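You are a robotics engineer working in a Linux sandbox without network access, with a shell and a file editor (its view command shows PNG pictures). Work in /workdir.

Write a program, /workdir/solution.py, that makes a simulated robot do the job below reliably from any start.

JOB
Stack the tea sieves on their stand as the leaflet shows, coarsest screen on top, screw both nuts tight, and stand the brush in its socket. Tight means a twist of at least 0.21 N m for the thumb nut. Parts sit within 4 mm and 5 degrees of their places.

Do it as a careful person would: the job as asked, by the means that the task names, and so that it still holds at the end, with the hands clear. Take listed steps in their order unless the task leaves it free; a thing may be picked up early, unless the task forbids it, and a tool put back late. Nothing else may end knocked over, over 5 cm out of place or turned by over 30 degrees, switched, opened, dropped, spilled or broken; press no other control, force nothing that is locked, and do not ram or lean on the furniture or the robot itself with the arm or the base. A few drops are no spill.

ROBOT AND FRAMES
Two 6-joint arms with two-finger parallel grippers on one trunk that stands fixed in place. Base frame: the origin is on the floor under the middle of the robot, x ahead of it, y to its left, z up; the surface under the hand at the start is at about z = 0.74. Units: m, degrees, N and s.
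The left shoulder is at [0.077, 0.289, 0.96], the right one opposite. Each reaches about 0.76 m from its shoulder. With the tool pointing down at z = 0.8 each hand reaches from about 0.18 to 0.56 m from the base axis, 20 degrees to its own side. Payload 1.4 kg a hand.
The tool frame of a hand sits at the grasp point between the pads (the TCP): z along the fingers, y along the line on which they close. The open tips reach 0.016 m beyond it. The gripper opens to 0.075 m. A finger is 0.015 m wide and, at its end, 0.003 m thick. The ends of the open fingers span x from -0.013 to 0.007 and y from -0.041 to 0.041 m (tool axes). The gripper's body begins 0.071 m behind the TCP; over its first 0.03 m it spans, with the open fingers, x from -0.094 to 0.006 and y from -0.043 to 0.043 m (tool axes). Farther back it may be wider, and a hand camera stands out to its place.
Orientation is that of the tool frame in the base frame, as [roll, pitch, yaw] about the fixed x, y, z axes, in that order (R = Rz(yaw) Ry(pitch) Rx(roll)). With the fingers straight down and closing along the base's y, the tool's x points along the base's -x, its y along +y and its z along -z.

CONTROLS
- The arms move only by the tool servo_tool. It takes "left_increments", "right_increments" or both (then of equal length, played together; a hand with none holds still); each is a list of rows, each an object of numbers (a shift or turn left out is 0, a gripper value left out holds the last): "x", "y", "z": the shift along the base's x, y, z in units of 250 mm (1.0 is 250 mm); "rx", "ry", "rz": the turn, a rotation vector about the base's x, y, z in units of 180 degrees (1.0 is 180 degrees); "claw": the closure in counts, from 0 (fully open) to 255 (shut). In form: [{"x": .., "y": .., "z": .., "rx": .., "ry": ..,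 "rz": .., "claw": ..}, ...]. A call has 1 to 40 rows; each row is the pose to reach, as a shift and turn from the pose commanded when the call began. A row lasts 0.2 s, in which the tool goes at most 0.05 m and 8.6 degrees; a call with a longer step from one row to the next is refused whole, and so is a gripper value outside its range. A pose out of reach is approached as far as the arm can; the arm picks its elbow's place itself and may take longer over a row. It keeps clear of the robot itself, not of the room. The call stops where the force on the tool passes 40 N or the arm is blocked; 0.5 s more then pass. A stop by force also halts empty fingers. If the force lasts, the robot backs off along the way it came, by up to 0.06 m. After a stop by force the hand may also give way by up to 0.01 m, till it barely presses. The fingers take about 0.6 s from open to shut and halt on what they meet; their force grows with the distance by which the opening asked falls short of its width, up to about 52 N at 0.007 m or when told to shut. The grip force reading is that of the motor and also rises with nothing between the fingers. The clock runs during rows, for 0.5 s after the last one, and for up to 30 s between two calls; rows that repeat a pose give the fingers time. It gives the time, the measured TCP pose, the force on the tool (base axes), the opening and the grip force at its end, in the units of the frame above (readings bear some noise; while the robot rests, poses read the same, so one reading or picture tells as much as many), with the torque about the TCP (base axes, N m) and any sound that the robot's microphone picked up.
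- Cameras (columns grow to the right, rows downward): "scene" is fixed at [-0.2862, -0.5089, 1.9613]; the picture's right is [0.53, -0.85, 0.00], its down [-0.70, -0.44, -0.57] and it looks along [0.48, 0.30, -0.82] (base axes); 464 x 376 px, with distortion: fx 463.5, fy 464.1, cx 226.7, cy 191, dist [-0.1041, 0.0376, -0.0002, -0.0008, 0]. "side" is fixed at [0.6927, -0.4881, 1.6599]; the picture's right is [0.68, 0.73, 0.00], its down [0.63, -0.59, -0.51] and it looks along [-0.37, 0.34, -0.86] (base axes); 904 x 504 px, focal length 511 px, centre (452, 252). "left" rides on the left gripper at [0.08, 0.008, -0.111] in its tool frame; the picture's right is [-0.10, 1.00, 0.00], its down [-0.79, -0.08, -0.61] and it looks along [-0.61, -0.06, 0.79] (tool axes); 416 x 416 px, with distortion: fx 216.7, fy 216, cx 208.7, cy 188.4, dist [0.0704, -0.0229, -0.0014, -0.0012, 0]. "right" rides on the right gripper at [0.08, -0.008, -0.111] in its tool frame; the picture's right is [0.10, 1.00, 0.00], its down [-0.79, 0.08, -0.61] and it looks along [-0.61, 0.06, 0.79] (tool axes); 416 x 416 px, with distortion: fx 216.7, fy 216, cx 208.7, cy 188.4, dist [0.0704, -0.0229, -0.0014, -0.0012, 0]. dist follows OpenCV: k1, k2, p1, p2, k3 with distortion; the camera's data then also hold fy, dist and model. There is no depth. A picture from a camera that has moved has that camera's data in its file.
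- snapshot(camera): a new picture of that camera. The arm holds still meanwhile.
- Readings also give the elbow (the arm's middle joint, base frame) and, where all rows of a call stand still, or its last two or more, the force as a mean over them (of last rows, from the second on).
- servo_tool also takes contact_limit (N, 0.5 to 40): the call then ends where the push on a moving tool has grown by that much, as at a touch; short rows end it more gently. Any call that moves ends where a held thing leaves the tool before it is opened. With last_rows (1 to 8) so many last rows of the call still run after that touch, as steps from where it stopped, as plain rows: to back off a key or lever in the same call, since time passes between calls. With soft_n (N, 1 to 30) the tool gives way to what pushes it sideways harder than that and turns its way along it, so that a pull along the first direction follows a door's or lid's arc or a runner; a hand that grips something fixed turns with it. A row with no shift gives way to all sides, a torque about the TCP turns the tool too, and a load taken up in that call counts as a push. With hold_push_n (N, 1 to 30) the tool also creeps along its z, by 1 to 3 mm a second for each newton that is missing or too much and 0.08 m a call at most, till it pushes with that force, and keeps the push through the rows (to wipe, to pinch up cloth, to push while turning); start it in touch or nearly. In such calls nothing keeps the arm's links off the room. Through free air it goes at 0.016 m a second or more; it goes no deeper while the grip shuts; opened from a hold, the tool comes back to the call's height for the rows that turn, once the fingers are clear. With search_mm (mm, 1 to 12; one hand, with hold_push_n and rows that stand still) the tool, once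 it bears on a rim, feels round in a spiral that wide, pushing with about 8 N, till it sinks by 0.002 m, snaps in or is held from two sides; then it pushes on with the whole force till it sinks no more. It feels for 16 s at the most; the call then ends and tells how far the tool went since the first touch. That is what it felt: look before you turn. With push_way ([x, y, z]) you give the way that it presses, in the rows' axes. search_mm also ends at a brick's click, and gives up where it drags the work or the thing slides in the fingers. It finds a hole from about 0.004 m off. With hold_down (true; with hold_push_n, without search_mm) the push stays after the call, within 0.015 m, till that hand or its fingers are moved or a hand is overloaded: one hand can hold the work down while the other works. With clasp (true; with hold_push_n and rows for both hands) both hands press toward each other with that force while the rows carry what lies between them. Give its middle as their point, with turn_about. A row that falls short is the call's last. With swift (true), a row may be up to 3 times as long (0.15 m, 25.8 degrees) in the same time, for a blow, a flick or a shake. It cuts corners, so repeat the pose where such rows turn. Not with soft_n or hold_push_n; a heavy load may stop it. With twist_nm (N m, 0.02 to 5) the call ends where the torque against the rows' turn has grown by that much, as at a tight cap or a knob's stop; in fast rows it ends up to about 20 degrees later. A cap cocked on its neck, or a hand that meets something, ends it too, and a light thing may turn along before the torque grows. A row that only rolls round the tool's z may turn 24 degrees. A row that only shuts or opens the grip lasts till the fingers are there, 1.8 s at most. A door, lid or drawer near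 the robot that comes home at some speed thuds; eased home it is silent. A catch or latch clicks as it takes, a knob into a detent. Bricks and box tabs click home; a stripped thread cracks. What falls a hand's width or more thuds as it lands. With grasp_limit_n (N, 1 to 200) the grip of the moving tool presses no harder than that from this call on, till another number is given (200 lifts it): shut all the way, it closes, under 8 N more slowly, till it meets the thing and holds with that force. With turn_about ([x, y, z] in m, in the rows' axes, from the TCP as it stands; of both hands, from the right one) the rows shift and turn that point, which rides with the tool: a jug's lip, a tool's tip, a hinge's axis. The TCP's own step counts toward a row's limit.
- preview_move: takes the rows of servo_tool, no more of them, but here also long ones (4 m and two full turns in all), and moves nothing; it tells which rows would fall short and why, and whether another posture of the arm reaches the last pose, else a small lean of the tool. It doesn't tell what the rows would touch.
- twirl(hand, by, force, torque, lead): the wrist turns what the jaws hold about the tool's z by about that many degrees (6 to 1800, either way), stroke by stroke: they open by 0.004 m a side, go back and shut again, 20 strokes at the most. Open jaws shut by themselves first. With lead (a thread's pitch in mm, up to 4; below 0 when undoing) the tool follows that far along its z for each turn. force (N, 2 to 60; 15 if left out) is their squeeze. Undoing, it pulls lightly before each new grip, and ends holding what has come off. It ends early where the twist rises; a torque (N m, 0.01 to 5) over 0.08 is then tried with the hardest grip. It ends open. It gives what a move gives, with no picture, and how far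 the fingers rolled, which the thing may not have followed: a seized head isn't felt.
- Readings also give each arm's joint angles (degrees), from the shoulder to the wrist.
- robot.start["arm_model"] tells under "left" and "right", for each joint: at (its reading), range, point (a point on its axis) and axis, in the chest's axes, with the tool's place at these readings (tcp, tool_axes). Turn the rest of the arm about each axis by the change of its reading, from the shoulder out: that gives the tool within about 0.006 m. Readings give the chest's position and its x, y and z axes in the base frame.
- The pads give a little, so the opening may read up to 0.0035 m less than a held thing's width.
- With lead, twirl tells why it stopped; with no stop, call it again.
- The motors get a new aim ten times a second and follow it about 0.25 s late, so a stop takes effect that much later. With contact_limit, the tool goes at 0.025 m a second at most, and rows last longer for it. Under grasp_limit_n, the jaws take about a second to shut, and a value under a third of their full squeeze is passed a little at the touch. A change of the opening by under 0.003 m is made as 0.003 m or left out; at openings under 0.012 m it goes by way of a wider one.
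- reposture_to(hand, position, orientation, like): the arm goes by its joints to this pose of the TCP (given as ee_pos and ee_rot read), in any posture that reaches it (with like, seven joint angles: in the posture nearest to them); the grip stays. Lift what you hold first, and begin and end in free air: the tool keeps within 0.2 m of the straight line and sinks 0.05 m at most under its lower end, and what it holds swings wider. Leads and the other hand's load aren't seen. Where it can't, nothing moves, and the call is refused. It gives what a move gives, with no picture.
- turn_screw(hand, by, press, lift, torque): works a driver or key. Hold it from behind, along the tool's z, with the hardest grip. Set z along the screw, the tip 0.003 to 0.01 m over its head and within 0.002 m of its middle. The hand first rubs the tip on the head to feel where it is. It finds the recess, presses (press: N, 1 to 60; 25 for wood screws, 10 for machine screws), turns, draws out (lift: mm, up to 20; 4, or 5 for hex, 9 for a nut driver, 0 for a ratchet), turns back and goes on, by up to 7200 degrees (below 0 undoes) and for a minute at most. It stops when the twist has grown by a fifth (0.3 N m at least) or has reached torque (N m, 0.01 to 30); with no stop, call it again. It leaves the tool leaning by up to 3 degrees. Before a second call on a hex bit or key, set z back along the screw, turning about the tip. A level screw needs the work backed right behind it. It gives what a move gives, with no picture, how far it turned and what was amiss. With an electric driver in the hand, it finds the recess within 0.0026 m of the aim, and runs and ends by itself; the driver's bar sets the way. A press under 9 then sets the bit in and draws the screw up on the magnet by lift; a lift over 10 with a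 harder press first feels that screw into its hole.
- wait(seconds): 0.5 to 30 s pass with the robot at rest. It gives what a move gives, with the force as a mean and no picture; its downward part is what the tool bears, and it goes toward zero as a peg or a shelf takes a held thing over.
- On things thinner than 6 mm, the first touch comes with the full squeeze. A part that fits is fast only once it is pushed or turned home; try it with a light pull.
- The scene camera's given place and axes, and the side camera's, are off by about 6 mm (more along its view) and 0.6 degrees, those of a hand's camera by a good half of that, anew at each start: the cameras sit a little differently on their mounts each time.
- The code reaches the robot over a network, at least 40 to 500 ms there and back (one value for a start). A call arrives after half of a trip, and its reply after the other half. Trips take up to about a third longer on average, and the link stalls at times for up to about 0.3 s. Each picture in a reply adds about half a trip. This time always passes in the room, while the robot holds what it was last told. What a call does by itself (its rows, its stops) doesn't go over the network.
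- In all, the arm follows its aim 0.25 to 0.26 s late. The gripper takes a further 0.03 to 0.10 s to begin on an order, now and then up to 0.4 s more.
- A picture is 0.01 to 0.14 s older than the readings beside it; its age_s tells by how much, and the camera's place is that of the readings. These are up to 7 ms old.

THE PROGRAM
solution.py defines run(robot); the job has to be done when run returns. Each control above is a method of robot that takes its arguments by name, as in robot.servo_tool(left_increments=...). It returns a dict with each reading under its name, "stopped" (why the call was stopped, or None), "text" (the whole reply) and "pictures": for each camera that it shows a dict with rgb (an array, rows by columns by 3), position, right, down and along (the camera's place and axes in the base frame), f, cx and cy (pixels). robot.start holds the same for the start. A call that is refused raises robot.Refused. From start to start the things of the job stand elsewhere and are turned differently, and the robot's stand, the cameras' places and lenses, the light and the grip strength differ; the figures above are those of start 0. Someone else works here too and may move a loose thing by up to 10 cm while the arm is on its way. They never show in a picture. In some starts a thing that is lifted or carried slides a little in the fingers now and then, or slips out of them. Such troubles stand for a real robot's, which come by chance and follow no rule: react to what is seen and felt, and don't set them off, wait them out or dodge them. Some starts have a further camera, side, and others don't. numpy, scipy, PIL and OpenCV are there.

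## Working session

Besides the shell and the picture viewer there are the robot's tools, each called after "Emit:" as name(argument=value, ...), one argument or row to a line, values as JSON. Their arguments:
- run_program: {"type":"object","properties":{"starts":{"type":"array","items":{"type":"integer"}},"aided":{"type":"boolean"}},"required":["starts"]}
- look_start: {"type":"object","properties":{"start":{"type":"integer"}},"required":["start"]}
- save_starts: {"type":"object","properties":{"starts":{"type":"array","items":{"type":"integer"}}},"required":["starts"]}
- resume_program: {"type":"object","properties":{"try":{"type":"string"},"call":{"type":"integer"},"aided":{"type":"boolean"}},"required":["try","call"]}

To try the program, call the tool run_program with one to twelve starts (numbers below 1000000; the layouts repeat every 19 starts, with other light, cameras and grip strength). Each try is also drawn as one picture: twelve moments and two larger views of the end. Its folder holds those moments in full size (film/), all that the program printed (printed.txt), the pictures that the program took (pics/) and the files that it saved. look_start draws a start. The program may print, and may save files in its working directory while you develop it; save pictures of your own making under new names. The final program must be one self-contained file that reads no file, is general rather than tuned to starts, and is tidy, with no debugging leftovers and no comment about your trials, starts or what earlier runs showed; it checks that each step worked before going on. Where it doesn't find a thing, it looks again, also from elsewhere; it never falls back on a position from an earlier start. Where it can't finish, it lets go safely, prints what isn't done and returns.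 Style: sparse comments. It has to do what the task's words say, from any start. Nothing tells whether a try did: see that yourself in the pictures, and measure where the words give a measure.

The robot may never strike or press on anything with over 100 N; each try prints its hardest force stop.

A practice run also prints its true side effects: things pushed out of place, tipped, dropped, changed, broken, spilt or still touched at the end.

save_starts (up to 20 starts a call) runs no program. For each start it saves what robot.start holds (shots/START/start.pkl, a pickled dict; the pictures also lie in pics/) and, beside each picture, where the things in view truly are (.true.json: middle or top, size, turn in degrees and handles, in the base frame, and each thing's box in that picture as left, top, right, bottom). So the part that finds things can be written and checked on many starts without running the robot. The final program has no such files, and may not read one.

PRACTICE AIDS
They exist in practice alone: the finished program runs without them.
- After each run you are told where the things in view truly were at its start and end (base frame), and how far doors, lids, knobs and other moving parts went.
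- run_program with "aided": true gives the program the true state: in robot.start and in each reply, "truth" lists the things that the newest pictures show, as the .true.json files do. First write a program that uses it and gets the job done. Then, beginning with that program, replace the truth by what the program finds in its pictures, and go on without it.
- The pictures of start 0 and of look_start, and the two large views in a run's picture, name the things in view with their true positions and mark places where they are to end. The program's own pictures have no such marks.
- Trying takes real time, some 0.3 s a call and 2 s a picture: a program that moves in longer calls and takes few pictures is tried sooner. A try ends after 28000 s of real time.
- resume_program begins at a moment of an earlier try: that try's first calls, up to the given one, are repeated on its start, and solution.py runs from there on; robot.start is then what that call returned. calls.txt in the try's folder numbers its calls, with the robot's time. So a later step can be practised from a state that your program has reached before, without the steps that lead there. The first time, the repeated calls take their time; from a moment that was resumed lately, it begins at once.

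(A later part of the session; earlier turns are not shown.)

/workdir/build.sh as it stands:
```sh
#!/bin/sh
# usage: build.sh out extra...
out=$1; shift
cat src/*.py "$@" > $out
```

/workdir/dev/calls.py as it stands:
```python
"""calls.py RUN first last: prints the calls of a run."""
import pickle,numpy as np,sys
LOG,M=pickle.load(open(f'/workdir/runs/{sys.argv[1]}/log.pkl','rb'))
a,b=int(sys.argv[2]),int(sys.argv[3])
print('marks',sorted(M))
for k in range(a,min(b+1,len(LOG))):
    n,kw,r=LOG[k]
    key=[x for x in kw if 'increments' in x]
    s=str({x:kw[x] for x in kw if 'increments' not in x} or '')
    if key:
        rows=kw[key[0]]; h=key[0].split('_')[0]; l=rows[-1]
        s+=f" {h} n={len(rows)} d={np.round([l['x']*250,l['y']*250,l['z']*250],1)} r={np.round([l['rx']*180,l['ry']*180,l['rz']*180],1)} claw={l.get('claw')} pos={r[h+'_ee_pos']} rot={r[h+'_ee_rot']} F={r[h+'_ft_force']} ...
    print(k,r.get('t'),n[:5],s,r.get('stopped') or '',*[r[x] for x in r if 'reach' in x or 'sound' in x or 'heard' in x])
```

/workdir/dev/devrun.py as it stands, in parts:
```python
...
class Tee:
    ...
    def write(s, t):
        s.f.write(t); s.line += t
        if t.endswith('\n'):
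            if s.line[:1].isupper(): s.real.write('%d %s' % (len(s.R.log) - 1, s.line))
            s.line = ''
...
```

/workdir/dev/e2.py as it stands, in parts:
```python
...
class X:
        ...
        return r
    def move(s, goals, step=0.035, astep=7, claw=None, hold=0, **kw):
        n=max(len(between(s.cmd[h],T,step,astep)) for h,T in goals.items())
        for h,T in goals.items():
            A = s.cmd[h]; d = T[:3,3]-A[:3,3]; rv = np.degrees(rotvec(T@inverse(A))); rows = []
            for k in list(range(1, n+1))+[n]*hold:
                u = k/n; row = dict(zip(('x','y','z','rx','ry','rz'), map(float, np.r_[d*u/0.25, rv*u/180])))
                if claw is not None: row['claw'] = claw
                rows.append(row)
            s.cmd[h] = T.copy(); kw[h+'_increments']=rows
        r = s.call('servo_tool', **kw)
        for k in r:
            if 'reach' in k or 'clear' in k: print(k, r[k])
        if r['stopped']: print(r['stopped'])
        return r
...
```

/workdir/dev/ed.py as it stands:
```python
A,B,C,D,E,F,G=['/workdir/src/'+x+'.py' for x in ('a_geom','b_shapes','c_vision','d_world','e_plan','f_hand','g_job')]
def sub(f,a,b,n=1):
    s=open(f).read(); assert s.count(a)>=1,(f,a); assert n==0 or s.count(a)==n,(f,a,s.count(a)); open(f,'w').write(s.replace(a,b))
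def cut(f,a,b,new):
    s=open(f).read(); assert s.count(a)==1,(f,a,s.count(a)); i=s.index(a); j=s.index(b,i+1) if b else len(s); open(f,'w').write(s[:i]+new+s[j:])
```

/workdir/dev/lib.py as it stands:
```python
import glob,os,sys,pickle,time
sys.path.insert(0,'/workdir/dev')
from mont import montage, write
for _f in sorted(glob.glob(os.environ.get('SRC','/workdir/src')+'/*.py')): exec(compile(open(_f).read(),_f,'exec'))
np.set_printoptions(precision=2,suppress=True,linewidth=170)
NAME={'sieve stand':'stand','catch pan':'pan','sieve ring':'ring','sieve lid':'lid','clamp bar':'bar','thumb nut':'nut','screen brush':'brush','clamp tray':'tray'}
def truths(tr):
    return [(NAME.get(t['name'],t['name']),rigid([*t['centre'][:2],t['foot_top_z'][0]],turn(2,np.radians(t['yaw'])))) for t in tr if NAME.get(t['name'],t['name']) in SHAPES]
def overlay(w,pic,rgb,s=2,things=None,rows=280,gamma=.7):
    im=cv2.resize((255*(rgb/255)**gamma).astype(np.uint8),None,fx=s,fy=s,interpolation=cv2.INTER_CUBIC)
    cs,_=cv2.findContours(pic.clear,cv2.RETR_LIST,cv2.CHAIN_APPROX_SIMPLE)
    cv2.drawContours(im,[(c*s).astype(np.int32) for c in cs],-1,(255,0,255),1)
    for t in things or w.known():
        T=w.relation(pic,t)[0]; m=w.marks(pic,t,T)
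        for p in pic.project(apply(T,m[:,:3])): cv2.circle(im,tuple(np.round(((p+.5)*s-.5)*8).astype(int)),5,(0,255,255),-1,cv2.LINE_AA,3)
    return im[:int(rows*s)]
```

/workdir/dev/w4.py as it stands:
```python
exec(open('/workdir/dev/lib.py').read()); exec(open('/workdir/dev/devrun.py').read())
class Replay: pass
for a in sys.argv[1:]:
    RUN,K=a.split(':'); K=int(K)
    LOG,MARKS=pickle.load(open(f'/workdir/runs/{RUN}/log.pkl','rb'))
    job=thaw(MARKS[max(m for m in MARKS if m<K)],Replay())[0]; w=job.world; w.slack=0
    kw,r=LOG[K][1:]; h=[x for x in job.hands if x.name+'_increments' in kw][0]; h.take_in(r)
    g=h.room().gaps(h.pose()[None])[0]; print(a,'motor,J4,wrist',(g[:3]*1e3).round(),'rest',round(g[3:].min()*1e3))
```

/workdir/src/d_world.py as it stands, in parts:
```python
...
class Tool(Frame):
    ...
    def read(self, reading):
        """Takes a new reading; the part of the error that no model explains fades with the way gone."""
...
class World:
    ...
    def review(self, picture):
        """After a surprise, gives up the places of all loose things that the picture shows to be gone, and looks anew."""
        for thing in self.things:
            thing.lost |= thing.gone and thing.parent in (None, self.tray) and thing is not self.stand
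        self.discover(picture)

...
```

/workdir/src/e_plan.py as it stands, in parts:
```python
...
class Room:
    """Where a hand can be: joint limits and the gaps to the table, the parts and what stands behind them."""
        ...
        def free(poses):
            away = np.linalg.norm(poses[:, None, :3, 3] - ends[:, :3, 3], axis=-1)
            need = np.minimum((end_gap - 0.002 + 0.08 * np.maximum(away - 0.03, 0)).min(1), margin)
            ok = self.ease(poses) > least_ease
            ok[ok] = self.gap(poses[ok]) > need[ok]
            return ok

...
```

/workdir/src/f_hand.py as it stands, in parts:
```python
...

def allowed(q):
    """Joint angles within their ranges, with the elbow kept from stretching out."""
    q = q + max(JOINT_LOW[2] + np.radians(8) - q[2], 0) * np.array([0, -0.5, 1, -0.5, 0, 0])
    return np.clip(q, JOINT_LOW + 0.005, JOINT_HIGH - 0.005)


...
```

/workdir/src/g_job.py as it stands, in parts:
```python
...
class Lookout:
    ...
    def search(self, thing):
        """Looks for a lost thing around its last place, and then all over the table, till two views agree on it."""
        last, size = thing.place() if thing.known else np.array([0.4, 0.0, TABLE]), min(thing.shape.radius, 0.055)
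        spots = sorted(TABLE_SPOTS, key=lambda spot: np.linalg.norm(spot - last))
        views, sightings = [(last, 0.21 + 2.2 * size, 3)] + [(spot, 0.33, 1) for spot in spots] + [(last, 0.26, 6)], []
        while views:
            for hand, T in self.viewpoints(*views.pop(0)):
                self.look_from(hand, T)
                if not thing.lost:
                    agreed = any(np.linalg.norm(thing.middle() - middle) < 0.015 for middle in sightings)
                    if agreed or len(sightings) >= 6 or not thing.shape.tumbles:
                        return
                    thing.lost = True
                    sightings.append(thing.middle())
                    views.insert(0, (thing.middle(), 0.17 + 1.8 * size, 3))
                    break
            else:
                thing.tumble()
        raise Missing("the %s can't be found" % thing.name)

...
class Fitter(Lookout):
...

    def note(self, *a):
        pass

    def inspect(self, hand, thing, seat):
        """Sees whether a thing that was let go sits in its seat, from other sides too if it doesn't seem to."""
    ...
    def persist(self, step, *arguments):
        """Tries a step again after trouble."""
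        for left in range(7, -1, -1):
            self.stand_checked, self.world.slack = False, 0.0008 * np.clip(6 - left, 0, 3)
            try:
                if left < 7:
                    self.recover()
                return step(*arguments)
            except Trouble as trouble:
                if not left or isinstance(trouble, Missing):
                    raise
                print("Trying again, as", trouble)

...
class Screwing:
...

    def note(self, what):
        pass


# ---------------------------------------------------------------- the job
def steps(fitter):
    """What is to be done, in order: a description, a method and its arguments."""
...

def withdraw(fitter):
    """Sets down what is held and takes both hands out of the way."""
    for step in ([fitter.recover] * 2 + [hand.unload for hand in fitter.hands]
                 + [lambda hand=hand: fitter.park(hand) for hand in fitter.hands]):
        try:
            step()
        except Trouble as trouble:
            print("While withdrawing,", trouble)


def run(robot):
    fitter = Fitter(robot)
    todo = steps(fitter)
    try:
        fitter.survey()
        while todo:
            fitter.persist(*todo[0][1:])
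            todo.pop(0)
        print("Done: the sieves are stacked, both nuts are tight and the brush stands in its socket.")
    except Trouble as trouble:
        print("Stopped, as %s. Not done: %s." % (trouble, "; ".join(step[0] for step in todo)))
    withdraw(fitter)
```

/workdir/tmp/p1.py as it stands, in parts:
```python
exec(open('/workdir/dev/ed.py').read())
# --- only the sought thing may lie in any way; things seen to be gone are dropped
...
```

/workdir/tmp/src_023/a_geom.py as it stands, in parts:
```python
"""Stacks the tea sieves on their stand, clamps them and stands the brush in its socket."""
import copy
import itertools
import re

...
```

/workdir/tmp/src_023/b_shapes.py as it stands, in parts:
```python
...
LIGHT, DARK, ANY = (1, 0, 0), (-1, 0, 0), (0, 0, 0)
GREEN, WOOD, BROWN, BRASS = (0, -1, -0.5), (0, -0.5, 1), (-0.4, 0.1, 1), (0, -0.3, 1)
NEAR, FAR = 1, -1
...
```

View /workdir/tmp/a.png

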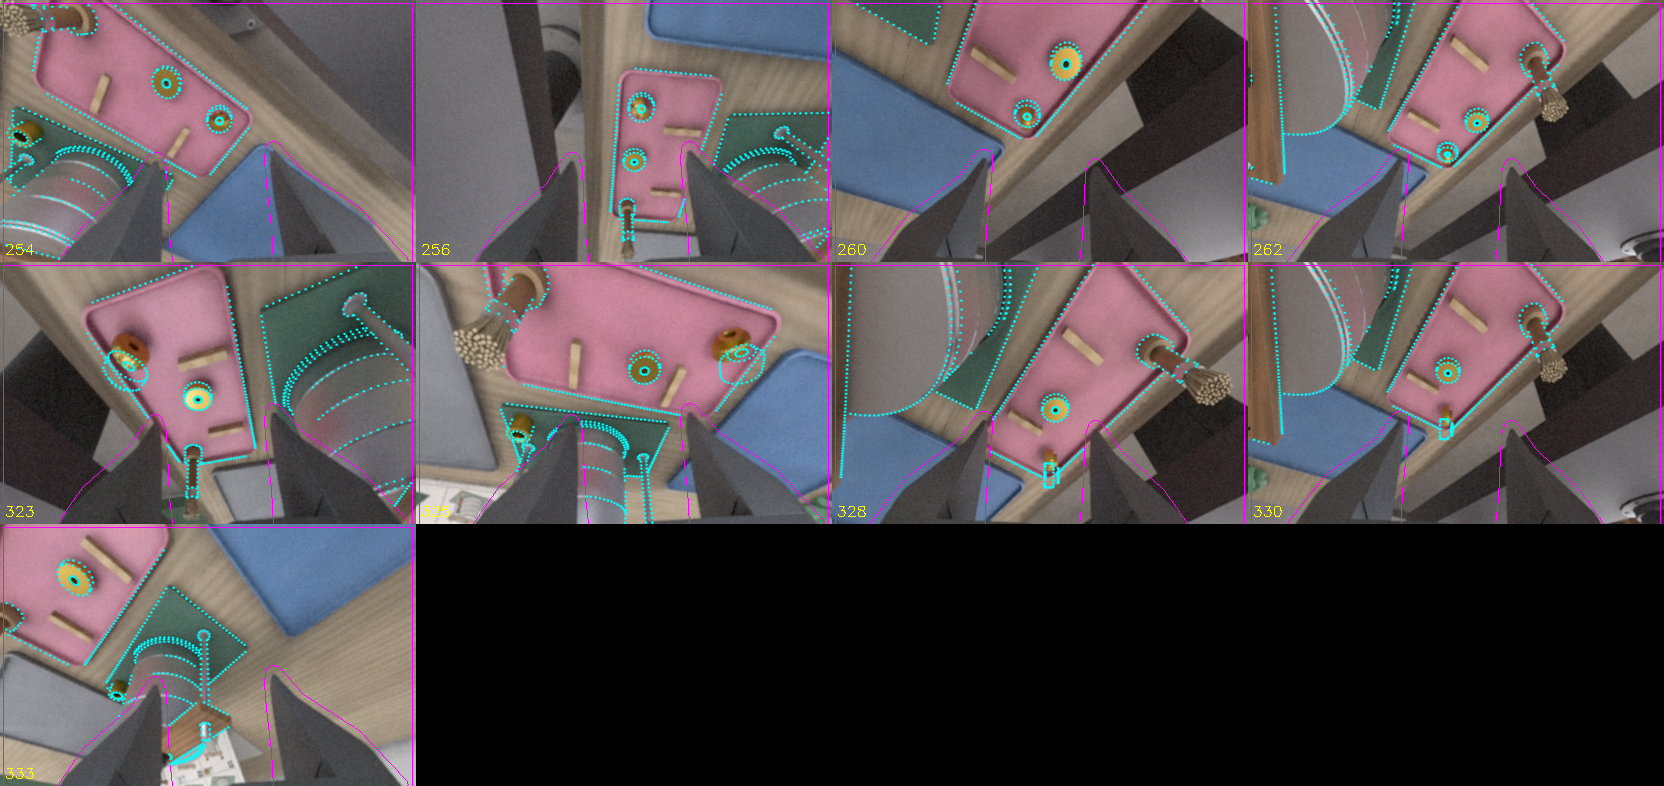

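```bash
cd /workdir && python - <<'EOF'
exec(open('/workdir/dev/ed.py').read())
sub(G,'''        views, sightings = [(last, 0.21 + 2.2 * size, 3)] + [(spot, 0.33, 1) for spot in spots] + [(last, 0.26, 6)], []
''','''        views = [(last, reach + 2.2 * size, 3) for reach in (0.21, 0.15)] + [(spot, 0.33, 1) for spot in spots] + [(last, 0.24, 6)]
        sightings = []
''')
EOF
for a in "74 229 246" "68 341 350" "67 259 278"; do set -- $a; OMP_NUM_THREADS=1 python dev/calls.py 023_start$1 $2 $3 | grep servo | cut -c1-215 | sed 's/claw=None //'; done; grep -n "^@.* nut \(left\|right\)" runs/023_start{74,68,67}/trace.txt | cut -c1-100; OMP_NUM_THREADS=1 python dev/w4.py 023_start74:237 023_start74:245 023_start68:349 023_start67:267 023_start67:277
```

```text
229 399.1 servo  right n=19 d=[-222.4 -356.1   48.7] r=[ -7.8  11.2 -80.7] pos=[0.2833, -0.4194, 1.0012] rot=[-179.6, 11.7, -168.9] F=[0.4, 0.3, -1.7] M=[0.0, -0.02, 0.0] w=0.0551 
230 400.5 servo {'grasp_limit_n': 200} left n=2 d=[0. 0. 0.] r=[0. 0. 0.] claw=96 pos=[0.2739, 0.4186, 1.0014] rot=[-179.8, 6.5, 168.3] F=[1.2, -0.5, 0.0] M=[-0.03, 0.01, 0.02] w=0.0464 
231 405.3 servo  left n=20 d=[  45.2 -465.4 -195.7] r=[ -50.2   -9.5 -125.4] pos=[0.3194, -0.0464, 0.8053] rot=[-178.2, 47.1, 36.8] F=[-1.7, 1.7, 0.2] M=[0.05, -0.03, 0.03] w=0.0464 
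233 407.7 servo  left n=5 d=[ -3.9  -1.2 -22.4] r=[-0.2  0.8 -0.3] pos=[0.3156, -0.0472, 0.785] rot=[-177.9, 47.7, 36.8] F=[-1.3, 1.9, 1.1] M=[0.04, -0.02, 0.0] w=0.0464 
235 410.1 servo  left n=5 d=[  0.9   1.2 -21.7] r=[ 0.4 -0.1  0.1] pos=[0.3213, -0.0537, 0.7802] rot=[179.1, 47.2, 34.5] F=[-3.7, 2.7, 4.0] M=[0.05, 0.08, -0.05] w=0.0464 
236 411.3 servo  left n=2 d=[-2.   3.  -5.5] r=[0.8 0.7 0.2] pos=[0.3221, -0.0531, 0.7803] rot=[179.4, 47.2, 34.8] F=[-4.6, 2.8, 6.6] M=[0.03, 0.05, 0.01] w=0.0464 
237 412.5 servo  left n=2 d=[ 1.  -1.7  3.7] r=[-0.5 -0.5 -0. ] pos=[0.3218, -0.0542, 0.7802] rot=[179.2, 47.1, 34.5] F=[-3.3, 1.9, 5.5] M=[0.05, 0.07, -0.02] w=0.0464 
238 414.1 servo  left n=4 d=[ 7.5 -7.1 62.2] r=[-1.8 -2.1 -0.2] pos=[0.3207, -0.0539, 0.8173] rot=[179.5, 47.2, 34.7] F=[-0.8, 0.5, -0.6] M=[-0.05, 0.0, -0.02] w=0.0464 
239 421.7 servo  left n=2 d=[ -4.6   5.9 -15.7] r=[1.3 1.4 0.2] pos=[0.3185, -0.0507, 0.8094] rot=[-179.0, 47.4, 36.0] F=[-0.4, 0.3, 1.2] M=[0.06, 0.02, -0.02] w=0.0464 
241 424.1 servo  left n=5 d=[ -1.    3.2 -25.2] r=[0.3 0.6 0.2] pos=[0.3173, -0.0469, 0.7833] rot=[-177.8, 47.6, 36.8] F=[0.4, -1.2, 1.3] M=[0.06, 0.05, 0.02] w=0.0464 
243 426.2 servo  left n=4 d=[  0.    0.  -19.9] r=[ 0.2 -0.1  0.2] pos=[0.3196, -0.0499, 0.7804] rot=[-179.6, 47.3, 35.8] F=[0.1, -0.1, 4.8] M=[0.1, 0.21, 0.0] w=0.0464 
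244 427.4 servo  left n=2 d=[-0.6 -0.6 -5.4] r=[ 0.2  0.2 -0.3] pos=[0.3198, -0.0501, 0.78] rot=[-179.6, 47.3, 35.7] F=[-6.1, 3.7, 6.5] M=[0.17, 0.22, 0.01] w=0.0464 
245 428.6 servo  left n=2 d=[ 0.9 -1.1  3.1] r=[-0.2 -0.2  0.1] pos=[0.3193, -0.0502, 0.7804] rot=[-179.3, 47.3, 35.9] F=[-7.4, 5.3, 5.9] M=[0.1, 0.15, 0.01] w=0.0464 
246 430.3 servo  left n=4 d=[ 2.7 -3.3 63.4] r=[-0.9 -1.1 -0.1] pos=[0.3181, -0.0482, 0.8177] rot=[-178.8, 47.4, 36.1] F=[-0.8, 1.0, -1.0] M=[0.0, -0.04, 0.01] w=0.0464 
342 562.0 servo {'grasp_limit_n': 200} left n=2 d=[0. 0. 0.] r=[0. 0. 0.] claw=96 pos=[0.4026, 0.1701, 0.8186] rot=[-179.9, 10.4, 156.6] F=[-0.8, -0.1, 0.0] M=[-0.01, 0.0, 0.0] w=0.0471 
343 565.6 servo  left n=14 d=[ 13.9   0.7 -11.8] r=[ 0.2 20.2 62.6] pos=[0.4168, 0.1715, 0.8095] rot=[177.4, -8.6, -140.0] F=[-5.7, 1.8, 0.7] M=[0.0, -0.07, -0.03] w=0.0471 
345 567.8 servo  left n=5 d=[ -1.9  -1.4 -23.2] r=[ 0.1  0.3 -0.7] pos=[0.4169, 0.1697, 0.7876] rot=[177.2, -8.3, -140.6] F=[6.2, -0.8, -0.3] M=[0.02, 0.03, 0.01] w=0.0471 
347 569.8 servo  left n=4 d=[ -0.3   0.6 -20.7] r=[-0.4  0.2  0.2] pos=[0.4237, 0.1685, 0.7764] rot=[178.7, -7.3, -140.7] F=[-1.9, -0.6, 2.9] M=[0.0, -0.03, 0.02] w=0.0471 
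348 571.1 servo  left n=3 d=[-5.5  0.7 -4.9] r=[0.4 1.4 0.1] pos=[0.4242, 0.1678, 0.7758] rot=[178.6, -7.3, -140.9] F=[-8.1, 2.6, 4.5] M=[-0.06, -0.13, 0.04] w=0.0471 
349 572.2 servo  left n=2 d=[2.  0.  3.6] r=[-0.1 -0.6  0.2] pos=[0.4246, 0.1684, 0.7759] rot=[178.7, -7.3, -140.7] F=[-1.9, 1.0, 3.5] M=[-0.04, -0.13, 0.01] w=0.0471 
350 573.6 servo  left n=3 d=[13.5 -2.1 52.8] r=[-0.6 -3.1 -0.1] pos=[0.4247, 0.1687, 0.8133] rot=[178.4, -7.5, -140.8] F=[6.7, -2.0, -1.7] M=[-0.05, 0.04, -0.04] w=0.0471 
259 406.3 servo  left n=16 d=[-36.2 388.2 179.4] r=[ -1.2  -5.  -69.7] pos=[0.2778, 0.4151, 0.9984] rot=[-179.9, 5.8, 173.5] F=[-0.8, -0.5, -1.4] M=[0.04, 0.0, 0.02] w=0.0746 
260 407.5 servo {'grasp_limit_n': 200} right n=2 d=[0. 0. 0.] r=[0. 0. 0.] claw=96 pos=[0.2753, -0.4235, 1.0007] rot=[-176.6, 9.1, -168.6] F=[1.3, 0.1, 0.3] M=[0.02, 0.0, 0.0] w=0.0471 
261 412.8 servo  right n=23 d=[  27.1  450.2 -198.5] r=[  2.4  21.6 -18.7] pos=[0.2989, 0.0256, 0.804] rot=[180.0, -12.7, 172.8] F=[-2.7, -1.2, 0.6] M=[-0.01, 0.08, -0.05] w=0.0471 
263 414.4 servo  right n=4 d=[  0.5  -1.9 -20.6] r=[ 0.2  0.6 -0.5] pos=[0.3029, 0.025, 0.7849] rot=[179.8, -12.6, 172.4] F=[-1.8, 0.8, 1.0] M=[-0.04, 0.01, 0.01] w=0.0471 
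265 416.1 servo  right n=4 d=[ -3.5   0.  -20.5] r=[-0.   0.5 -0.1] pos=[0.3047, 0.0283, 0.7772] rot=[179.0, -12.5, 172.5] F=[-3.8, -2.6, 4.1] M=[-0.11, 0.05, 0.05] w=0.0471 
266 417.3 servo  right n=3 d=[-2.1 -2.5 -6.7] r=[-0.6  0.   0.2] pos=[0.3054, 0.0282, 0.7762] rot=[179.0, -12.3, 172.6] F=[-5.5, -3.9, 5.2] M=[-0.09, 0.11, -0.06] w=0.0471 
267 418.2 servo  right n=2 d=[0.4 0.9 4.1] r=[ 0.1 -0.2 -0.1] pos=[0.3049, 0.0284, 0.777] rot=[179.0, -12.3, 172.6] F=[-0.7, -0.8, 4.4] M=[-0.06, 0.1, -0.02] w=0.0471 
268 419.4 servo  right n=3 d=[ 6.3  5.3 57.9] r=[ 0.9 -1.2 -0.1] pos=[0.3044, 0.0262, 0.8166] rot=[179.7, -12.5, 172.3] F=[7.6, 7.6, -2.2] M=[-0.11, 0.02, -0.08] w=0.0471 
269 425.3 servo  right n=25 d=[ -27.9 -452.2  184.3] r=[ -3.  -21.5  18.9] pos=[0.2781, -0.4264, 0.9993] rot=[-176.8, 9.1, -168.8] F=[-1.1, 1.0, -2.5] M=[-0.09, -0.03, -0.04] w=0.0471 
270 426.5 servo {'grasp_limit_n': 200} left n=2 d=[0. 0. 0.] r=[0. 0. 0.] claw=96 pos=[0.2781, 0.4145, 0.9988] rot=[-179.8, 5.7, 173.4] F=[-1.3, 0.3, -1.6] M=[0.04, -0.01, 0.04] w=0.0466 
271 430.9 servo  left n=19 d=[  26.5 -380.8 -197.2] r=[ -44.9   -5.6 -126.7] pos=[0.3077, 0.036, 0.8035] rot=[-171.4, 41.1, 45.0] F=[-0.6, 0.9, 1.2] M=[0.03, -0.05, -0.02] w=0.0466 
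273 432.7 servo  left n=5 d=[ -3.9  -1.7 -20.9] r=[-0.2  0.6 -0.5] pos=[0.3044, 0.035, 0.7837] rot=[-171.0, 41.3, 44.6] F=[-0.7, 1.5, -0.4] M=[0.06, -0.02, 0.03] w=0.0466 
275 434.3 servo  left n=4 d=[ -0.1   0.2 -20.9] r=[0.  0.2 0.4] pos=[0.3113, 0.0286, 0.7764] rot=[-174.3, 41.0, 42.4] F=[-4.6, 2.4, 4.5] M=[0.04, -0.02, -0.02] w=0.0466 
276 435.5 servo  left n=3 d=[-2.8  5.5 -7. ] r=[1.1 0.8 0.2] pos=[0.3127, 0.0292, 0.7756] rot=[-174.3, 40.9, 42.7] F=[-3.6, 1.0, 7.3] M=[-0.04, 0.01, 0.05] w=0.0466 
277 436.5 servo  left n=2 d=[ 1.1 -1.1  3.9] r=[-0.3 -0.5 -0.2] pos=[0.3124, 0.029, 0.7758] rot=[-174.3, 40.9, 42.6] F=[-2.2, 1.6, 5.7] M=[-0.03, -0.06, 0.0] w=0.0466 
278 437.7 servo  left n=3 d=[10.9 -8.1 57.2] r=[-1.8 -2.6 -0.1] pos=[0.3117, 0.0286, 0.814] rot=[-173.8, 41.1, 42.8] F=[0.4, -0.2, -0.2] M=[0.01, 0.0, 0.02] w=0.0466 
runs/023_start74/trace.txt:98:@228 nut left [309. -59. 744.] tilt 47 lean 0 az -143
runs/023_start74/trace.txt:100:@238 nut left [308. -59. 744.] tilt 47 lean 0 az -143
runs/023_start74/trace.txt:102:@246 nut left [308. -59. 744.] tilt 47 lean 0 az -41
runs/023_start74/trace.txt:107:@264 nut left [309. -58. 744.] tilt 47 lean 1 az -47
runs/023_start74/trace.txt:112:@284 nut left [309. -59. 744.] tilt 47 lean 1 az -143
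runs/023_start74/trace.txt:114:@292 nut left [309. -59. 744.] tilt 47 lean 1 az -47
runs/023_start74/trace.txt:119:@311 nut left [307. -59. 744.] tilt 47 lean 0 az -131
runs/023_start74/trace.txt:124:@329 nut left [306. -57. 743.] tilt 47 lean 3 az -59
runs/023_start74/trace.txt:143:@375 nut left [308.  11. 744.] tilt 30 lean 1 az -42
runs/023_start74/trace.txt:151:@392 nut left [339.  14. 743.] tilt 30 lean 1 az -43
runs/023_start68/trace.txt:109:@248 nut left [368.  95. 744.] tilt 47 lean 0 az -28
runs/023_start68/trace.txt:119:@271 nut left [358.  71. 744.] tilt 36 lean 2 az -68
runs/023_start68/trace.txt:136:@324 nut left [366. 166. 744.] tilt 22 lean 0 az 52
runs/023_start68/trace.txt:145:@341 nut left [428. 168. 744.] tilt -5 lean 1 az 42
runs/023_start68/trace.txt:147:@350 nut left [428. 168. 744.] tilt 22 lean 2 az -41
runs/023_start67/trace.txt:100:@234 nut left [308.  46. 744.] tilt 47 lean 0 az -134
runs/023_start67/trace.txt:112:@258 nut right [304.  21. 741.] tilt -15 lean 2 az -9
runs/023_start67/trace.txt:114:@268 nut left [304.  19. 743.] tilt 42 lean 1 az -143
runs/023_start67/trace.txt:116:@278 nut right [304.  19. 744.] tilt 22 lean 0 az 85
runs/023_start67/trace.txt:122:@294 nut right [309.  24. 742.] tilt 22 lean 6 az 27
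runs/023_start67/trace.txt:130:@321 nut left [309. 114. 745.] tilt 22 lean 1 az -38
runs/023_start67/trace.txt:139:@341 nut left [301. 116. 762.] tilt 137 lean 152 az -172
runs/023_start67/trace.txt:147:@368 nut left [495. 259. 756.] tilt 98 lean 93 az 33
runs/023_start67/trace.txt:155:@399 nut left [359. 265. 756.] tilt 75 lean 90 az -40
runs/023_start67/trace.txt:161:@440 nut left [360. 260. 755.] tilt 78 lean 93 az -35
023_start74:237 motor,J4,wrist [-8. 30. 30.] rest 3
023_start74:245 motor,J4,wrist [-7. 30. 30.] rest 7
023_start68:349 motor,J4,wrist [-10.  30.  30.] rest 4
023_start67:267 motor,J4,wrist [-12.  30.  23.] rest 7
023_start67:277 motor,J4,wrist [-7. 30. 30.] rest 2
```

```bash
cd /workdir
cat src/c_vision.py; grep -n "hand.take(thing, grasp)" -A8 src/g_job.py; head -c 1200 runs/023_start66/calls.txt
```

```text
# ---------------------------------------------------------------- pictures

MARK_SPACING = 3.5
RANDOM = np.random.default_rng(0)


def camera_pose(shot):
    axes = np.stack([shot["right"], shot["down"], shot["along"]], 1)
    return rigid(shot["position"], Rotation.from_matrix(axes).as_matrix())


class Picture:
    def __init__(self, shot):
        self.focal = np.array([shot["f"], shot.get("fy", shot["f"])])
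        self.centre = np.array([shot["cx"], shot["cy"]])
        self.lens = np.array(shot.get("dist", np.zeros(5)), float)
        self.lab = cv2.cvtColor(np.asarray(shot["rgb"], np.float32) / 255, cv2.COLOR_RGB2Lab)
        self.smooth = cv2.GaussianBlur(self.lab, (0, 0), 0.6)
        self.clear = np.zeros(self.lab.shape[:2], np.uint8)
        self.clear[3:-3, 3:-3] = 1
        self.slopes = {}

    def in_tint(self, tint):
        """The picture with the nearness to a hue and saturation as its first channel, in which shadows hardly show."""
        if tint is None:
            return self
        other, light, colour = copy.copy(self), self.smooth[..., :1], self.smooth[..., 1:]
        off = np.linalg.norm(colour / (light + 16) - np.float32(tint), axis=-1, keepdims=True)
        other.lab = other.smooth = np.dstack([40 * np.exp(-(off / 0.2) ** 2), 0.7 * colour])
        other.slopes = {}
        return other

    def project(self, p):
        z = np.maximum(p[..., 2], 0.001)
        x, y = np.clip(p[..., 0] / z, -1.6, 1.6), np.clip(p[..., 1] / z, -1.6, 1.6)
        k1, k2, p1, p2 = self.lens[:4]
        r = x * x + y * y
        g = 1 + r * (k1 + r * k2)
        return np.stack([x * g + 2 * p1 * x * y + p2 * (r + 2 * x * x),
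                         y * g + p1 * (r + 2 * y * y) + 2 * p2 * x * y], -1) * self.focal + self.centre

    def index(self, uv):
        rows, columns = self.clear.shape
        i = np.rint(uv).astype(np.int32)
        return np.clip(i[..., 1], 0, rows - 1) * columns + np.clip(i[..., 0], 0, columns - 1)

    def shows(self, p):
        return (self.clear.ravel()[self.index(self.project(p))] > 0) & (p[..., 2] > 0.03)

    def blind(self, p, pad):
        """Leaves out the hull of some points."""
        hull = cv2.convexHull(np.rint(self.project(p)).astype(np.int32))
        cv2.fillPoly(self.clear, [hull], 0)
        cv2.polylines(self.clear, [hull], True, 0, 2 * pad + 1)

    def edges_at(self, T, marks):
        """Pixels and outward normals of a part's marks at poses T in the camera's frame."""
        R = np.swapaxes(T[..., :3, :3], -1, -2)
        p = marks[:, :3] @ R + T[..., None, :3, 3]
        uv = self.project(p)
        along = unit(self.project(p + 0.0005 * marks[:, 3:6] @ R) - uv)
        return uv, np.stack([-along[..., 1], along[..., 0]], -1)

    def likeness(self, T, marks, blur):
        """How well the picture's slopes agree with a part's edges at each of the poses T."""
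        if blur not in self.slopes:
            soft = cv2.GaussianBlur(self.lab, (0, 0), blur)
            g = np.concatenate([cv2.Sobel(soft, -1, 1, 0), cv2.Sobel(soft, -1, 0, 1)], -1) * (blur * 2.5 / 8)
            g *= self.clear[..., None] / (np.linalg.norm(g, axis=-1, keepdims=True) + 7)
            self.slopes[blur] = g.reshape(-1, 6)
        uv, n = self.edges_at(T, marks)
        g, n = self.slopes[blur][self.index(uv)], n.astype(np.float32)
        inward = -(g[..., :3] * n[..., :1] + g[..., 3:] * n[..., 1:])
        fit = np.einsum("nmc,mc->nm", inward, marks[:, 6:9].astype(np.float32))
        fit *= np.abs(fit) / (np.linalg.norm(inward, axis=-1) + 0.02)
        plain = ~marks[:, 6:9].any(1)
        if plain.any():
            g, n = g[:, plain], n[:, plain]
            along = g[..., :3] * n[..., 1:] - g[..., 3:] * n[..., :1]
            fit[:, plain] = np.linalg.norm(inward[:, plain], axis=-1) - np.linalg.norm(along, axis=-1)
        number = marks[:, 9].astype(int)
        weight = np.bincount(number)[number] ** -0.5
        return fit @ (weight / weight.sum())

    def nearest_edges(self, uv, n, colours, reach):
        """Offsets along the normals to the best edge of each colour, and its strength."""
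        steps = np.arange(-reach - 1, reach + 1.01, 0.5)
        line = uv[:, None] + n[:, None] * steps[:, None]
        across = np.stack([-n[:, 1], n[:, 0]], -1)[:, None]
        profile = np.mean([cv2.remap(self.smooth, (line + across * k).astype(np.float32), None, cv2.INTER_LINEAR,
                                     borderMode=cv2.BORDER_REPLICATE) for k in (-1.2, 0, 1.2)], 0)
        step = profile[:, :-2] - profile[:, 2:]
        s = np.where(colours.any(1)[:, None], np.einsum("msc,mc->ms", step, colours), np.linalg.norm(step, axis=2))
        steps = steps[2:-2]
        peak = np.where((s[:, 1:-1] >= s[:, :-2]) & (s[:, 1:-1] >= s[:, 2:]), np.maximum(s[:, 1:-1], 0), 0)
        j, i = (peak * np.exp(-(steps / reach) ** 2)).argmax(1), np.arange(len(uv))
        a, b, c = s[i, j], s[i, j + 1], s[i, j + 2]
        return steps[j] + np.clip(0.25 * (a - c) / np.minimum(a - 2 * b + c, -1e-6), -0.5, 0.5), peak[i, j]

    def sensitivity(self, T, marks, n):
        """Pixels that each mark moves along its normal for a small twist of the part."""
        p = apply(T, marks[:, :3])
        uv = self.project(p)
        g = np.stack([((self.project(p + 1e-5 * e) - uv) * n).sum(1) for e in T[:3, :3].T], -1) / 1e-5
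        return np.c_[g, np.cross(marks[:, :3], g)]


def thinned(marks, most):
    return marks[np.linspace(0, len(marks) - 1, min(most, len(marks))).astype(int)]


def likenesses(picture, shape, poses, blur):
    """The likeness of a part at many poses in the camera's frame; a part that isn't round is judged by its top."""
    eyes, views = inverse(poses)[:, :3, 3], np.zeros(len(poses))
    if shape.round:
        poses = poses @ rigid(R=turn(2, np.arctan2(eyes[:, 1], eyes[:, 0])))
        eyes = np.c_[np.hypot(eyes[:, 0], eyes[:, 1]), views, eyes[:, 2]]
        views = np.rint(np.arctan2(eyes[:, 0], eyes[:, 2] - shape.height / 2) / 0.2)
    score = np.zeros(len(poses))
    for view in np.unique(views):
        if shape.round:
            eye = np.median(eyes[views == view], 0)
            marks = shape.outline(eye, 0.003)
            marks = marks[~shape.hides(eye, marks[:, :3], -0.0004) & (marks[:, 10] > 0)]
        else:
            marks = Shape(0, 0, [Line(e.a, e.b, e.out, e.colour) for e in shape.edges[:4]], []).outline(UP, 0.005)
        for part in np.array_split(np.flatnonzero(views == view), np.sum(views == view) // 4000 + 1) if len(marks) > 12 else ():
            score[part] = picture.likeness(poses[part], thinned(marks, 48), blur)
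    return score


def draw_twists(covariance, count):
    value, axes = np.linalg.eigh(covariance)
    return RANDOM.standard_normal((count, 6)) * np.sqrt(np.maximum(value, 0)) @ axes.T


def best_twist(picture, T, marks, covariance):
    """Searches from coarse to fine, within the covariance, for the twist that fits the part to the picture."""
    marks = thinned(marks[marks[:, 10] > 0], 110)
    A = picture.sensitivity(T, marks, picture.edges_at(T, marks)[1])
    seen = A.T @ A / len(A)
    pixels = np.sqrt(np.trace(seen @ covariance))
    if pixels < 0.7:
        return np.zeros(6)
    stiffness = np.linalg.inv(covariance)
    tries = np.r_[np.zeros((1, 6)), 1.3 * draw_twists(covariance, int(np.clip(40 * pixels ** 2, 200, 2500)))]
    for blur in (4, 2.5, 2.5, 1.5, 1.5, 1, 1):
        if blur > max(pixels, 1):
            continue
        doubt = np.einsum("ni,ij,nj->n", tries, stiffness, tries)
        best = tries[np.argsort(0.004 * doubt - picture.likeness(T @ twist(tries), marks, blur))[:12]]
        near = np.linalg.inv(stiffness + seen * 6 / blur ** 2)
        tries = np.r_[best, np.repeat(best, 25, 0) + draw_twists(near, 25 * len(best))]
    return best[0]


class Match:
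    """The fit of a part's edges to a picture, as evidence on the twist from its expected pose T."""

    def __init__(self, picture, T, covariance, marks_at):
        self.quality, self.likeness, self.count, self.surprise = 0.0, 0.0, 0, np.inf
        self.expected, self.twist, marks = T, np.zeros(6), marks_at(T)
        if marks[:, 10].sum() < 10:
            return
        x = best_twist(picture, T, marks, covariance)
        if np.abs(x[:3]).max() > 0.001 or np.abs(x[3:]).max() > 0.02:
            marks = marks_at(T @ twist(x))
            if marks[:, 10].sum() < 10:
                return
        own = marks[:, 9:10] == np.unique(marks[:, 9])
        bias = np.hypot(0.25, 0.00015 * picture.focal[0] / np.linalg.norm(T[:3, 3]))
        for reach in (3, 2, 2, 1.5):
            uv, n = picture.edges_at(T @ twist(x), marks)
            offset, strength = picture.nearest_edges(uv, n, marks[:, 6:9], reach)
            A = picture.sensitivity(T @ twist(x), marks, n)
            wanted, miss = offset + A @ x, offset
            for _ in range(3):
                w = np.clip(strength / 4, 0, 1) ** 2 / (1 + (miss / (0.35 * reach)) ** 2) ** 2 / 0.5 ** 2
                # Each edge may lie a little off as a whole, which caps what it can tell.
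                shared = own * w[:, None]
                share = shared.T / (shared.sum(0) + bias ** -2)[:, None]
                weighted = A.T * w - (A.T @ shared) @ share
                self.information, self.pull = weighted @ A, weighted @ wanted
                x = covariance @ np.linalg.solve(np.eye(6) + self.information @ covariance, self.pull)
                miss = wanted - A @ x
                miss = miss - own @ (share @ miss)
        clear = marks[:, 10] > 0
        self.twist, self.count, self.edges = x, int(clear.sum()), marks[:, 9]
        self.hits = np.clip(strength / 2 - 0.3, 0, 1) * (np.abs(wanted - A @ x) < 0.7 + bias)
        # Faint edges count only where they show.
        self.quality = float(np.average(self.hits, weights=np.where(clear, 1, 0.3 * self.hits)))
        self.likeness = float(picture.likeness((T @ twist(x))[None], marks[clear], 1)[0])
        self.surprise = float(x @ np.linalg.solve(covariance, x))

    def chi_square(self, covariance):
        """How much worse the edges fit if the pose is held to the given covariance."""
        x = covariance @ np.linalg.solve(np.eye(6) + self.information @ covariance, self.pull)
        d = x - self.twist
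        return float(x @ np.linalg.solve(covariance, x) + d @ self.information @ d)
308:        hand.take(thing, grasp)
309-        hand.rise(0.035)
310-        hand.look()
311-
312-    def carry(self, hand, seat):
313-        """Brings the load over a seat; gives the roll with which it is to enter."""
314-        thing = hand.load
315-        for _, T, roll in self.seatings(hand, thing, seat, inverse(thing.local), hand.grasp.opening)[:6]:
316-            over = raised(T, seat.entry + OVER)
1 2.0 s servo_tool
2 2.1 s snapshot
3 5.4 s servo_tool
4 5.5 s snapshot
5 11.8 s servo_tool
6 11.9 s snapshot
7 15.7 s servo_tool
8 15.8 s snapshot
9 19.6 s servo_tool
10 19.7 s snapshot
11 23.0 s servo_tool
12 23.1 s snapshot
13 25.4 s servo_tool
14 26.9 s servo_tool
15 29.7 s servo_tool
16 29.8 s snapshot
17 31.6 s servo_tool
18 31.7 s snapshot
19 33.5 s servo_tool
20 35.6 s servo_tool
21 37.0 s servo_tool
22 37.1 s snapshot
23 40.2 s servo_tool
24 41.0 s reposture_to
25 42.5 s servo_tool
26 44.1 s servo_tool
27 44.2 s snapshot
28 47.2 s servo_tool
29 47.4 s snapshot
30 50.8 s servo_tool
31 52.4 s servo_tool
32 52.5 s snapshot
33 54.4 s servo_tool
34 54.5 s snapshot
35 56.0 s servo_tool
36 58.1 s servo_tool
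37 59.6 s servo_tool
38 59.7 s snapshot
39 69.0 s servo_tool
40 69.8 s servo_tool
41 70.0 s snapshot
42 71.4 s servo_tool
43 71.6 s snapshot
44 72.8 s servo_tool
45 74.7 s servo_tool
46 75.7 s servo_tool
47 76.7 s servo_tool
48 77.9 s servo_tool
49 79.2 s servo_tool
50 79.3 s snapshot
51 82.4 s servo_tool
52 82.5 s snapshot
53 84.1 s servo_tool
54 84.2 s snapshot
55 86.0 s servo_tool
56 88.2 s servo_tool
57 89.4 s servo_tool
58 89.5 s snapshot
59 93.7 s servo_tool
60 93.8 s sn
```

```bash
cd /workdir && python - <<'EOF'
import re,glob
for f in sorted(glob.glob('runs/021_start*/trace.txt')):
    out=[];cur=[];last=None;free=[]
    for l in open(f):
        m=re.search(r'@(\d+) (wring|stroke) (\d+) M (\S+)',l)
        if 'screw ' in l: out.append('\n     '+' '.join(l.split()[2:5]))
        if m and m[2]=='stroke': free.append(float(m[4]))
        if m and m[2]=='wring':
            k=int(m[1])
            if last is None or k!=last+1:
                if free: out.append('free[%s]'%' '.join('%.0f'%(100*x) for x in free[-4:])); free=[]
                out.append('| %s:'%m[3])
            out.append('%.0f'%(100*float(m[4]))); last=k
    print(f[9:16],' '.join(out))
EOF
```

```text
start44 
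     right tilt 22 free[9 17 9 2] | 2163: 26 34 41 68 57 | 2178: 28 50 58 
     left tilt 22 free[14 13 14 -2] | 2170: 24 30 50 44 53 56 | 2188: 29 37 19 33 35 45 63 70 
     left tilt 22 | 2163: 41 54 69 | 2172: 25 44 57 65
start45 
     left tilt 30 free[18 10 9 1] | 2149: 29 50 38 34 25 | 2164: 40 49 51 | 2173: 48 56 
     left tilt 22 free[11 13 15 1] | 2163: 32 41 56 73 | 2175: 20 32 52 61 
     left tilt 30 | 2163: 40 66 68 | 2172: 35 60 63
start46 
     left tilt 42 free[13 21 -4 2] | 2164: 14 35 51 43 48 57 | 2182: 26 25 22 23 46 50 
     left tilt 30 free[12 -2 12 6] | 2152: 27 16 11 22 39 41 39 52 49 | 2179: 43 51 45 47 42 26 | 2197: 33 54 51 
     left tilt 36 | 2163: 25 25 14 28 54 56 | 2181: 29 27 15 22 37 54 66
start56 
start57 
     right tilt 14 free[14 13 10 3] | 2166: 33 41 51 56 | 2178: 6 25 50 74 
     left tilt 22 free[14 7 19 -2] | 2165: 24 41 48 56 | 2177: 15 25 49 57 
     right tilt 22 | 2163: 14 32 48 58 | 2175: 8 22 36 47 66
start58 
     right tilt 22 free[18 11 17 1] | 2166: 28 37 48 57 | 2178: 19 33 47 63 
     left tilt 22 free[10 8 12 3] | 2179: 11 12 39 52 43 47 53 | 2203: 37 35 34 29 24 27 41 45 60 65 
     left tilt 22 | 2163: 15 32 48 61 | 2175: 9 28 45 56 49
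start59 
     left tilt 42 free[16 9 24 -3] | 2174: 26 42 44 45 36 30 22 | 2195: 52 87 | 2201: 40 51 26 
     left tilt 22 free[16 20 13 1] | 2155: 25 33 50 50 | 2167: 38 42 62 69 
     left tilt 42 | 2163: 18 36 47 77 | 2175: 11 30 44 53 61
start60 
     left tilt 22 free[13 12 11 7] | 2170: 33 48 46 | 2179: 4 32 38 49 54 
     left tilt 30 free[16 5 9 2] | 2170: 34 39 34 32 23 18 | 2188: 40 51 55 | 2197: 39 86 63 
     left tilt 22 | 2163: 17 11 47 49 | 2178: 19 24 21 34 53 64
start61 
     right tilt 22 free[9 7 22 -2] | 2164: 37 64 69 | 2173: 33 51 58 
     left tilt 22 free[11 19 -4 2] | 2159: 34 47 55 | 2168: 12 26 51 61 
     right tilt 22 | 2163: 29 58 59 | 2172: 34 46 60 65
start62 
     right tilt 47 free[16 13 12 14] | 2194: 17 21 25 29 26 37 43 49 57 | 2221: 43 52 47 
     left tilt 42 free[27 22 23 3] | 2166: 14 45 43 40 44 57 63 | 2187: 37 33 23 46 57 61 
     right tilt 47 | 2163: 44 52 37 47 20 | 2178: 28 57 39 37 29 | 2193: 37 30 28 40 66 27
start63 
     right tilt 22 free[19 7 16 -0] | 2160: 32 39 45 53 65 | 2175: 33 51 61 
     left tilt 22 free[6 9 8 5] | 2174: 19 30 43 47 54 | 2189: 24 26 22 40 50 61 
     left tilt 22 | 2163: 47 53 | 2169: 30 44 60 61
start64 
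     left tilt 30 free[8 14 18 4] | 2167: 21 31 31 51 44 27 | 2185: 28 44 34 34 22 | 2200: 45 40 39 31 16 | 2215: 41 40 37 32 27 35 52 57 | 2239: 40 47 47 
     left tilt 22 free[15 7 18 -0] | 2161: 27 39 50 62 | 2173: 40 57 73 
     left tilt 30 | 2163: 29 50 45 43 28 | 2178: 41 45 45 39 13 | 2193: 45 78 45
```

```bash
cd /workdir && cat > tmp/p2.py <<'EOF'
exec(open('/workdir/dev/ed.py').read())
import re
s=open(G).read()
s=re.sub(r'\n *self\.note\([^\n]*','',s)
s=s.replace('''    def note(self, *a):
        pass

''','').replace('''
    def note(self, what):
        pass
''','')
open(G,'w').write(s)
sub(B,'GREEN, WOOD, BROWN, BRASS = (0, -1, -0.5), (0, -0.5, 1), (-0.4, 0.1, 1), (0, -0.3, 1)','GREEN, WOOD, BRASS = (0, -1, -0.5), (0, -0.5, 1), (0, -0.3, 1)')
cut(G,'def withdraw(fitter):',None,'''def withdraw(fitter):
    """Sets down what is held and takes both hands out of the way."""
    for step in ([fitter.recover] * 2 + [hand.unload for hand in fitter.hands]
                 + [functools.partial(fitter.park, hand) for hand in fitter.hands]):
        try:
            step()
        except FAULTS as fault:
            print("While withdrawing,", fault)


def run(robot):
    fitter = Fitter(robot)
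    todo = steps(fitter)
    try:
        fitter.persist(fitter.survey)
        while todo:
            fitter.persist(*todo[0][1:])
            todo.pop(0)
        print("Done: the sieves are stacked, both nuts are tight and the brush stands in its socket.")
    except FAULTS as fault:
        print("Stopped, as %s. Not done: %s." % (fault, "; ".join(step[0] for step in todo)))
    withdraw(fitter)
''')
sub(A,'import copy\n','import copy\nimport functools\n')
sub(F,'''def allowed(q):''','''FAULTS = (Trouble, ArithmeticError, LookupError, ValueError, cv2.error)


def allowed(q):''')
sub(G,'''            except Trouble as trouble:
                if not left or isinstance(trouble, Missing):
                    raise
                print("Trying again, as", trouble)''','''            except FAULTS as fault:
                if not left or isinstance(fault, Missing):
                    raise
                print("Trying again, as", fault)''')
EOF
python tmp/p2.py && ./build.sh tmp/final.py && cat > dev/lint.py <<'EOF'
import ast,sys,collections
src=open(sys.argv[1]).read(); t=ast.parse(src); uses=collections.Counter(); defs=[]
for n in ast.walk(t):
    if isinstance(n,ast.Name) and isinstance(n.ctx,ast.Load): uses[n.id]+=1
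    if isinstance(n,ast.Attribute) and isinstance(n.ctx,ast.Load): uses[n.attr]+=1
    if isinstance(n,(ast.FunctionDef,ast.ClassDef)): defs.append(n.name)
    if isinstance(n,ast.Name) and isinstance(n.ctx,ast.Store): defs.append(n.id)
    if isinstance(n,ast.Attribute) and isinstance(n.ctx,ast.Store): defs.append(n.attr)
    if isinstance(n,ast.alias): defs.append(n.asname or n.name)
print('unused',sorted({d for d in defs if not uses[d] and not d.startswith('_')}))
for f in ast.walk(t):
    if isinstance(f,ast.FunctionDef):
        L={n.id for n in ast.walk(f) if isinstance(n,ast.Name) and isinstance(n.ctx,ast.Load)}
        S={n.id for n in ast.walk(f) if isinstance(n,ast.Name) and isinstance(n.ctx,ast.Store)}|{a.arg for a in f.args.args}
        if S-L-{'_','self'}: print(f.name,S-L-{'_','self'})
print(len(src.splitlines()),'lines')
for i,l in enumerate(src.splitlines(),1):
    if len(l)>int(sys.argv[2]): print(i,len(l),l.strip())
EOF
python dev/lint.py tmp/final.py 120 | cut -c1-170
```

```text
unused ['run']
marks {'eye'}
marks {'eye'}
1976 lines
269 121 numbers of the edges that tell which way round it stands, and tumbles the tilts at which it may land after a fall."""
271 123 def __init__(self, radius, height, edges, solids, faint=(), rest=TRAY_FLOOR, sure=0.42, round_=True, telling=range(99),
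278 121 """Poses for rows of x, y, the level under the part, its bearing and its tilt (the bar's is about its length)."""
324 131 [Flanks(0.002, 0.03, r, colour), Flanks(0.03, 0.063, r, colour), Circle(0.0005, r - 0.0003, colour, NEAR), *head],
371 125 [Circle(0.016, 0.0145, BRASS, FAR), Circle(0.006, 0.0145, BRASS, NEAR), Flanks(0.007, 0.015, 0.0145, BRASS),
374 123 [Circle(0.016, 0.0143, ANY, NEAR), Circle(0.0, 0.009, ANY, NEAR)], tumbles=(0, 25, 47, 90, 90, 155, 180)),
527 128 for part in np.array_split(np.flatnonzero(views == view), np.sum(views == view) // 4000 + 1) if len(marks) > 12 else ():
820 128 shown = {thing: self.share_shown(picture, thing) for thing in self.known() if not (thing.lost and thing is self.sought)}
846 122 """After a surprise, gives up the places of all loose things that the picture shows to be gone, and looks anew."""
854 123 for thing in sorted(self.things, key=lambda thing: (thing.name == "brush", thing is self.tray, thing.name == "pan",
892 124 if match.quality < max(0.85 * asked, 0.75) or match.likeness < asked * thing.shape.sure or match.count < asked * 15:
908 121 solid = Tube(-0.01, solid.high, solid.outer, solid.inner if thing.shape.radius < solid.inner else -1)
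941 125 """Guesses all over the picture: upright on the table, or in any way and on anything if the thing may have fallen."""
962 124 coarse = [(5, 25, 0.003)] if not shape.round else [(3.5, 25, 0.003)] * (fallen and size > 0.02) + [(2.5, 25, 0.003)]
969 130 score = likenesses(picture, shape, inverse(camera) @ poses, blur) - leaning * (0.04 + edge_on * (shape.radius > 0.02))
1056 123 near = (local[..., 2] < shape.height + reach) & (np.hypot(local[..., 0], local[..., 1]) < shape.radius + reach)
1123 125 worth = np.minimum(np.min([(self.ease(raised(poses, h)) - 1) / full for h, full in zip(heights, (12, 12, 4))], 0), 1)
1131 121 worth[ok] *= 0.4 + 20 * np.maximum(self.gaps(raised(poses[ok], heights[1]), np.c_[sight, np.zeros(6)]).min(1), 0)
1188 124 """Splits the way into rows that are short enough, also for a nearly straight elbow, which sets the arm swinging."""
1218 128 self.take_in(self.robot.reposture_to(hand=self.name, position=self.aim[:3, 3].tolist(), orientation=angles.tolist(),
1273 122 """A free way to T, if need be from higher up; the fingers take the opening as soon as they have room for that."""
1301 121 return np.linalg.norm(untwist(inverse(self.pose()) @ between(A, B)) * (1, 1, 1, 0.1, 0.1, 0.1), axis=1).min()
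1362 128 """The tool's pose on a part that leans by some degrees, its tips depth below a point, and the width that it should read."""
1367 124 self.width, self.opening, self.liking = width, width + 0.018, liking - (abs(tilt - 20) + abs(tilt - lean - 20)) / 80
1528 131 views = [(last, reach + 2.2 * size, 3) for reach in (0.21, 0.15)] + [(spot, 0.33, 1) for spot in spots] + [(last, 0.24, 6)]
1560 122 if any(thing.seen for thing in family) or not any(thing.match and thing.match.count > 25 for thing in family):
1606 124 for placing, _, _ in self.seatings(hand, thing, seat, grasp.pose, grasp.opening)[:1] if worth.max() > 0 else ():
1612 123 others = [other for other in self.world.parts if other is not thing and other.parent is None and other.shape.round]
1614 135 if (owner is thing and thing.name != "brush" or thing.shape.round and owner.shape.round and owner.shape.radius > 0.04)
1615 123 and all(np.linalg.norm((other.place() - home[:3, 3])[:2]) > other.shape.radius + thing.shape.radius + 0.01
1672 121 hand.lower(raised(nearest_turning(thing, place.pose(), inverse(thing.local), hand.pose()), height), 0.003, 2)
1775 121 """The hand, grasp and picking pose that take a thing to its seat, if need be after setting it down elsewhere."""
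1780 125 relays = self.relays(thing, start, seat, SETTINGS.get(thing.name, (0,)) if tilt_of(start) > OVERTURNED else (0,))
```

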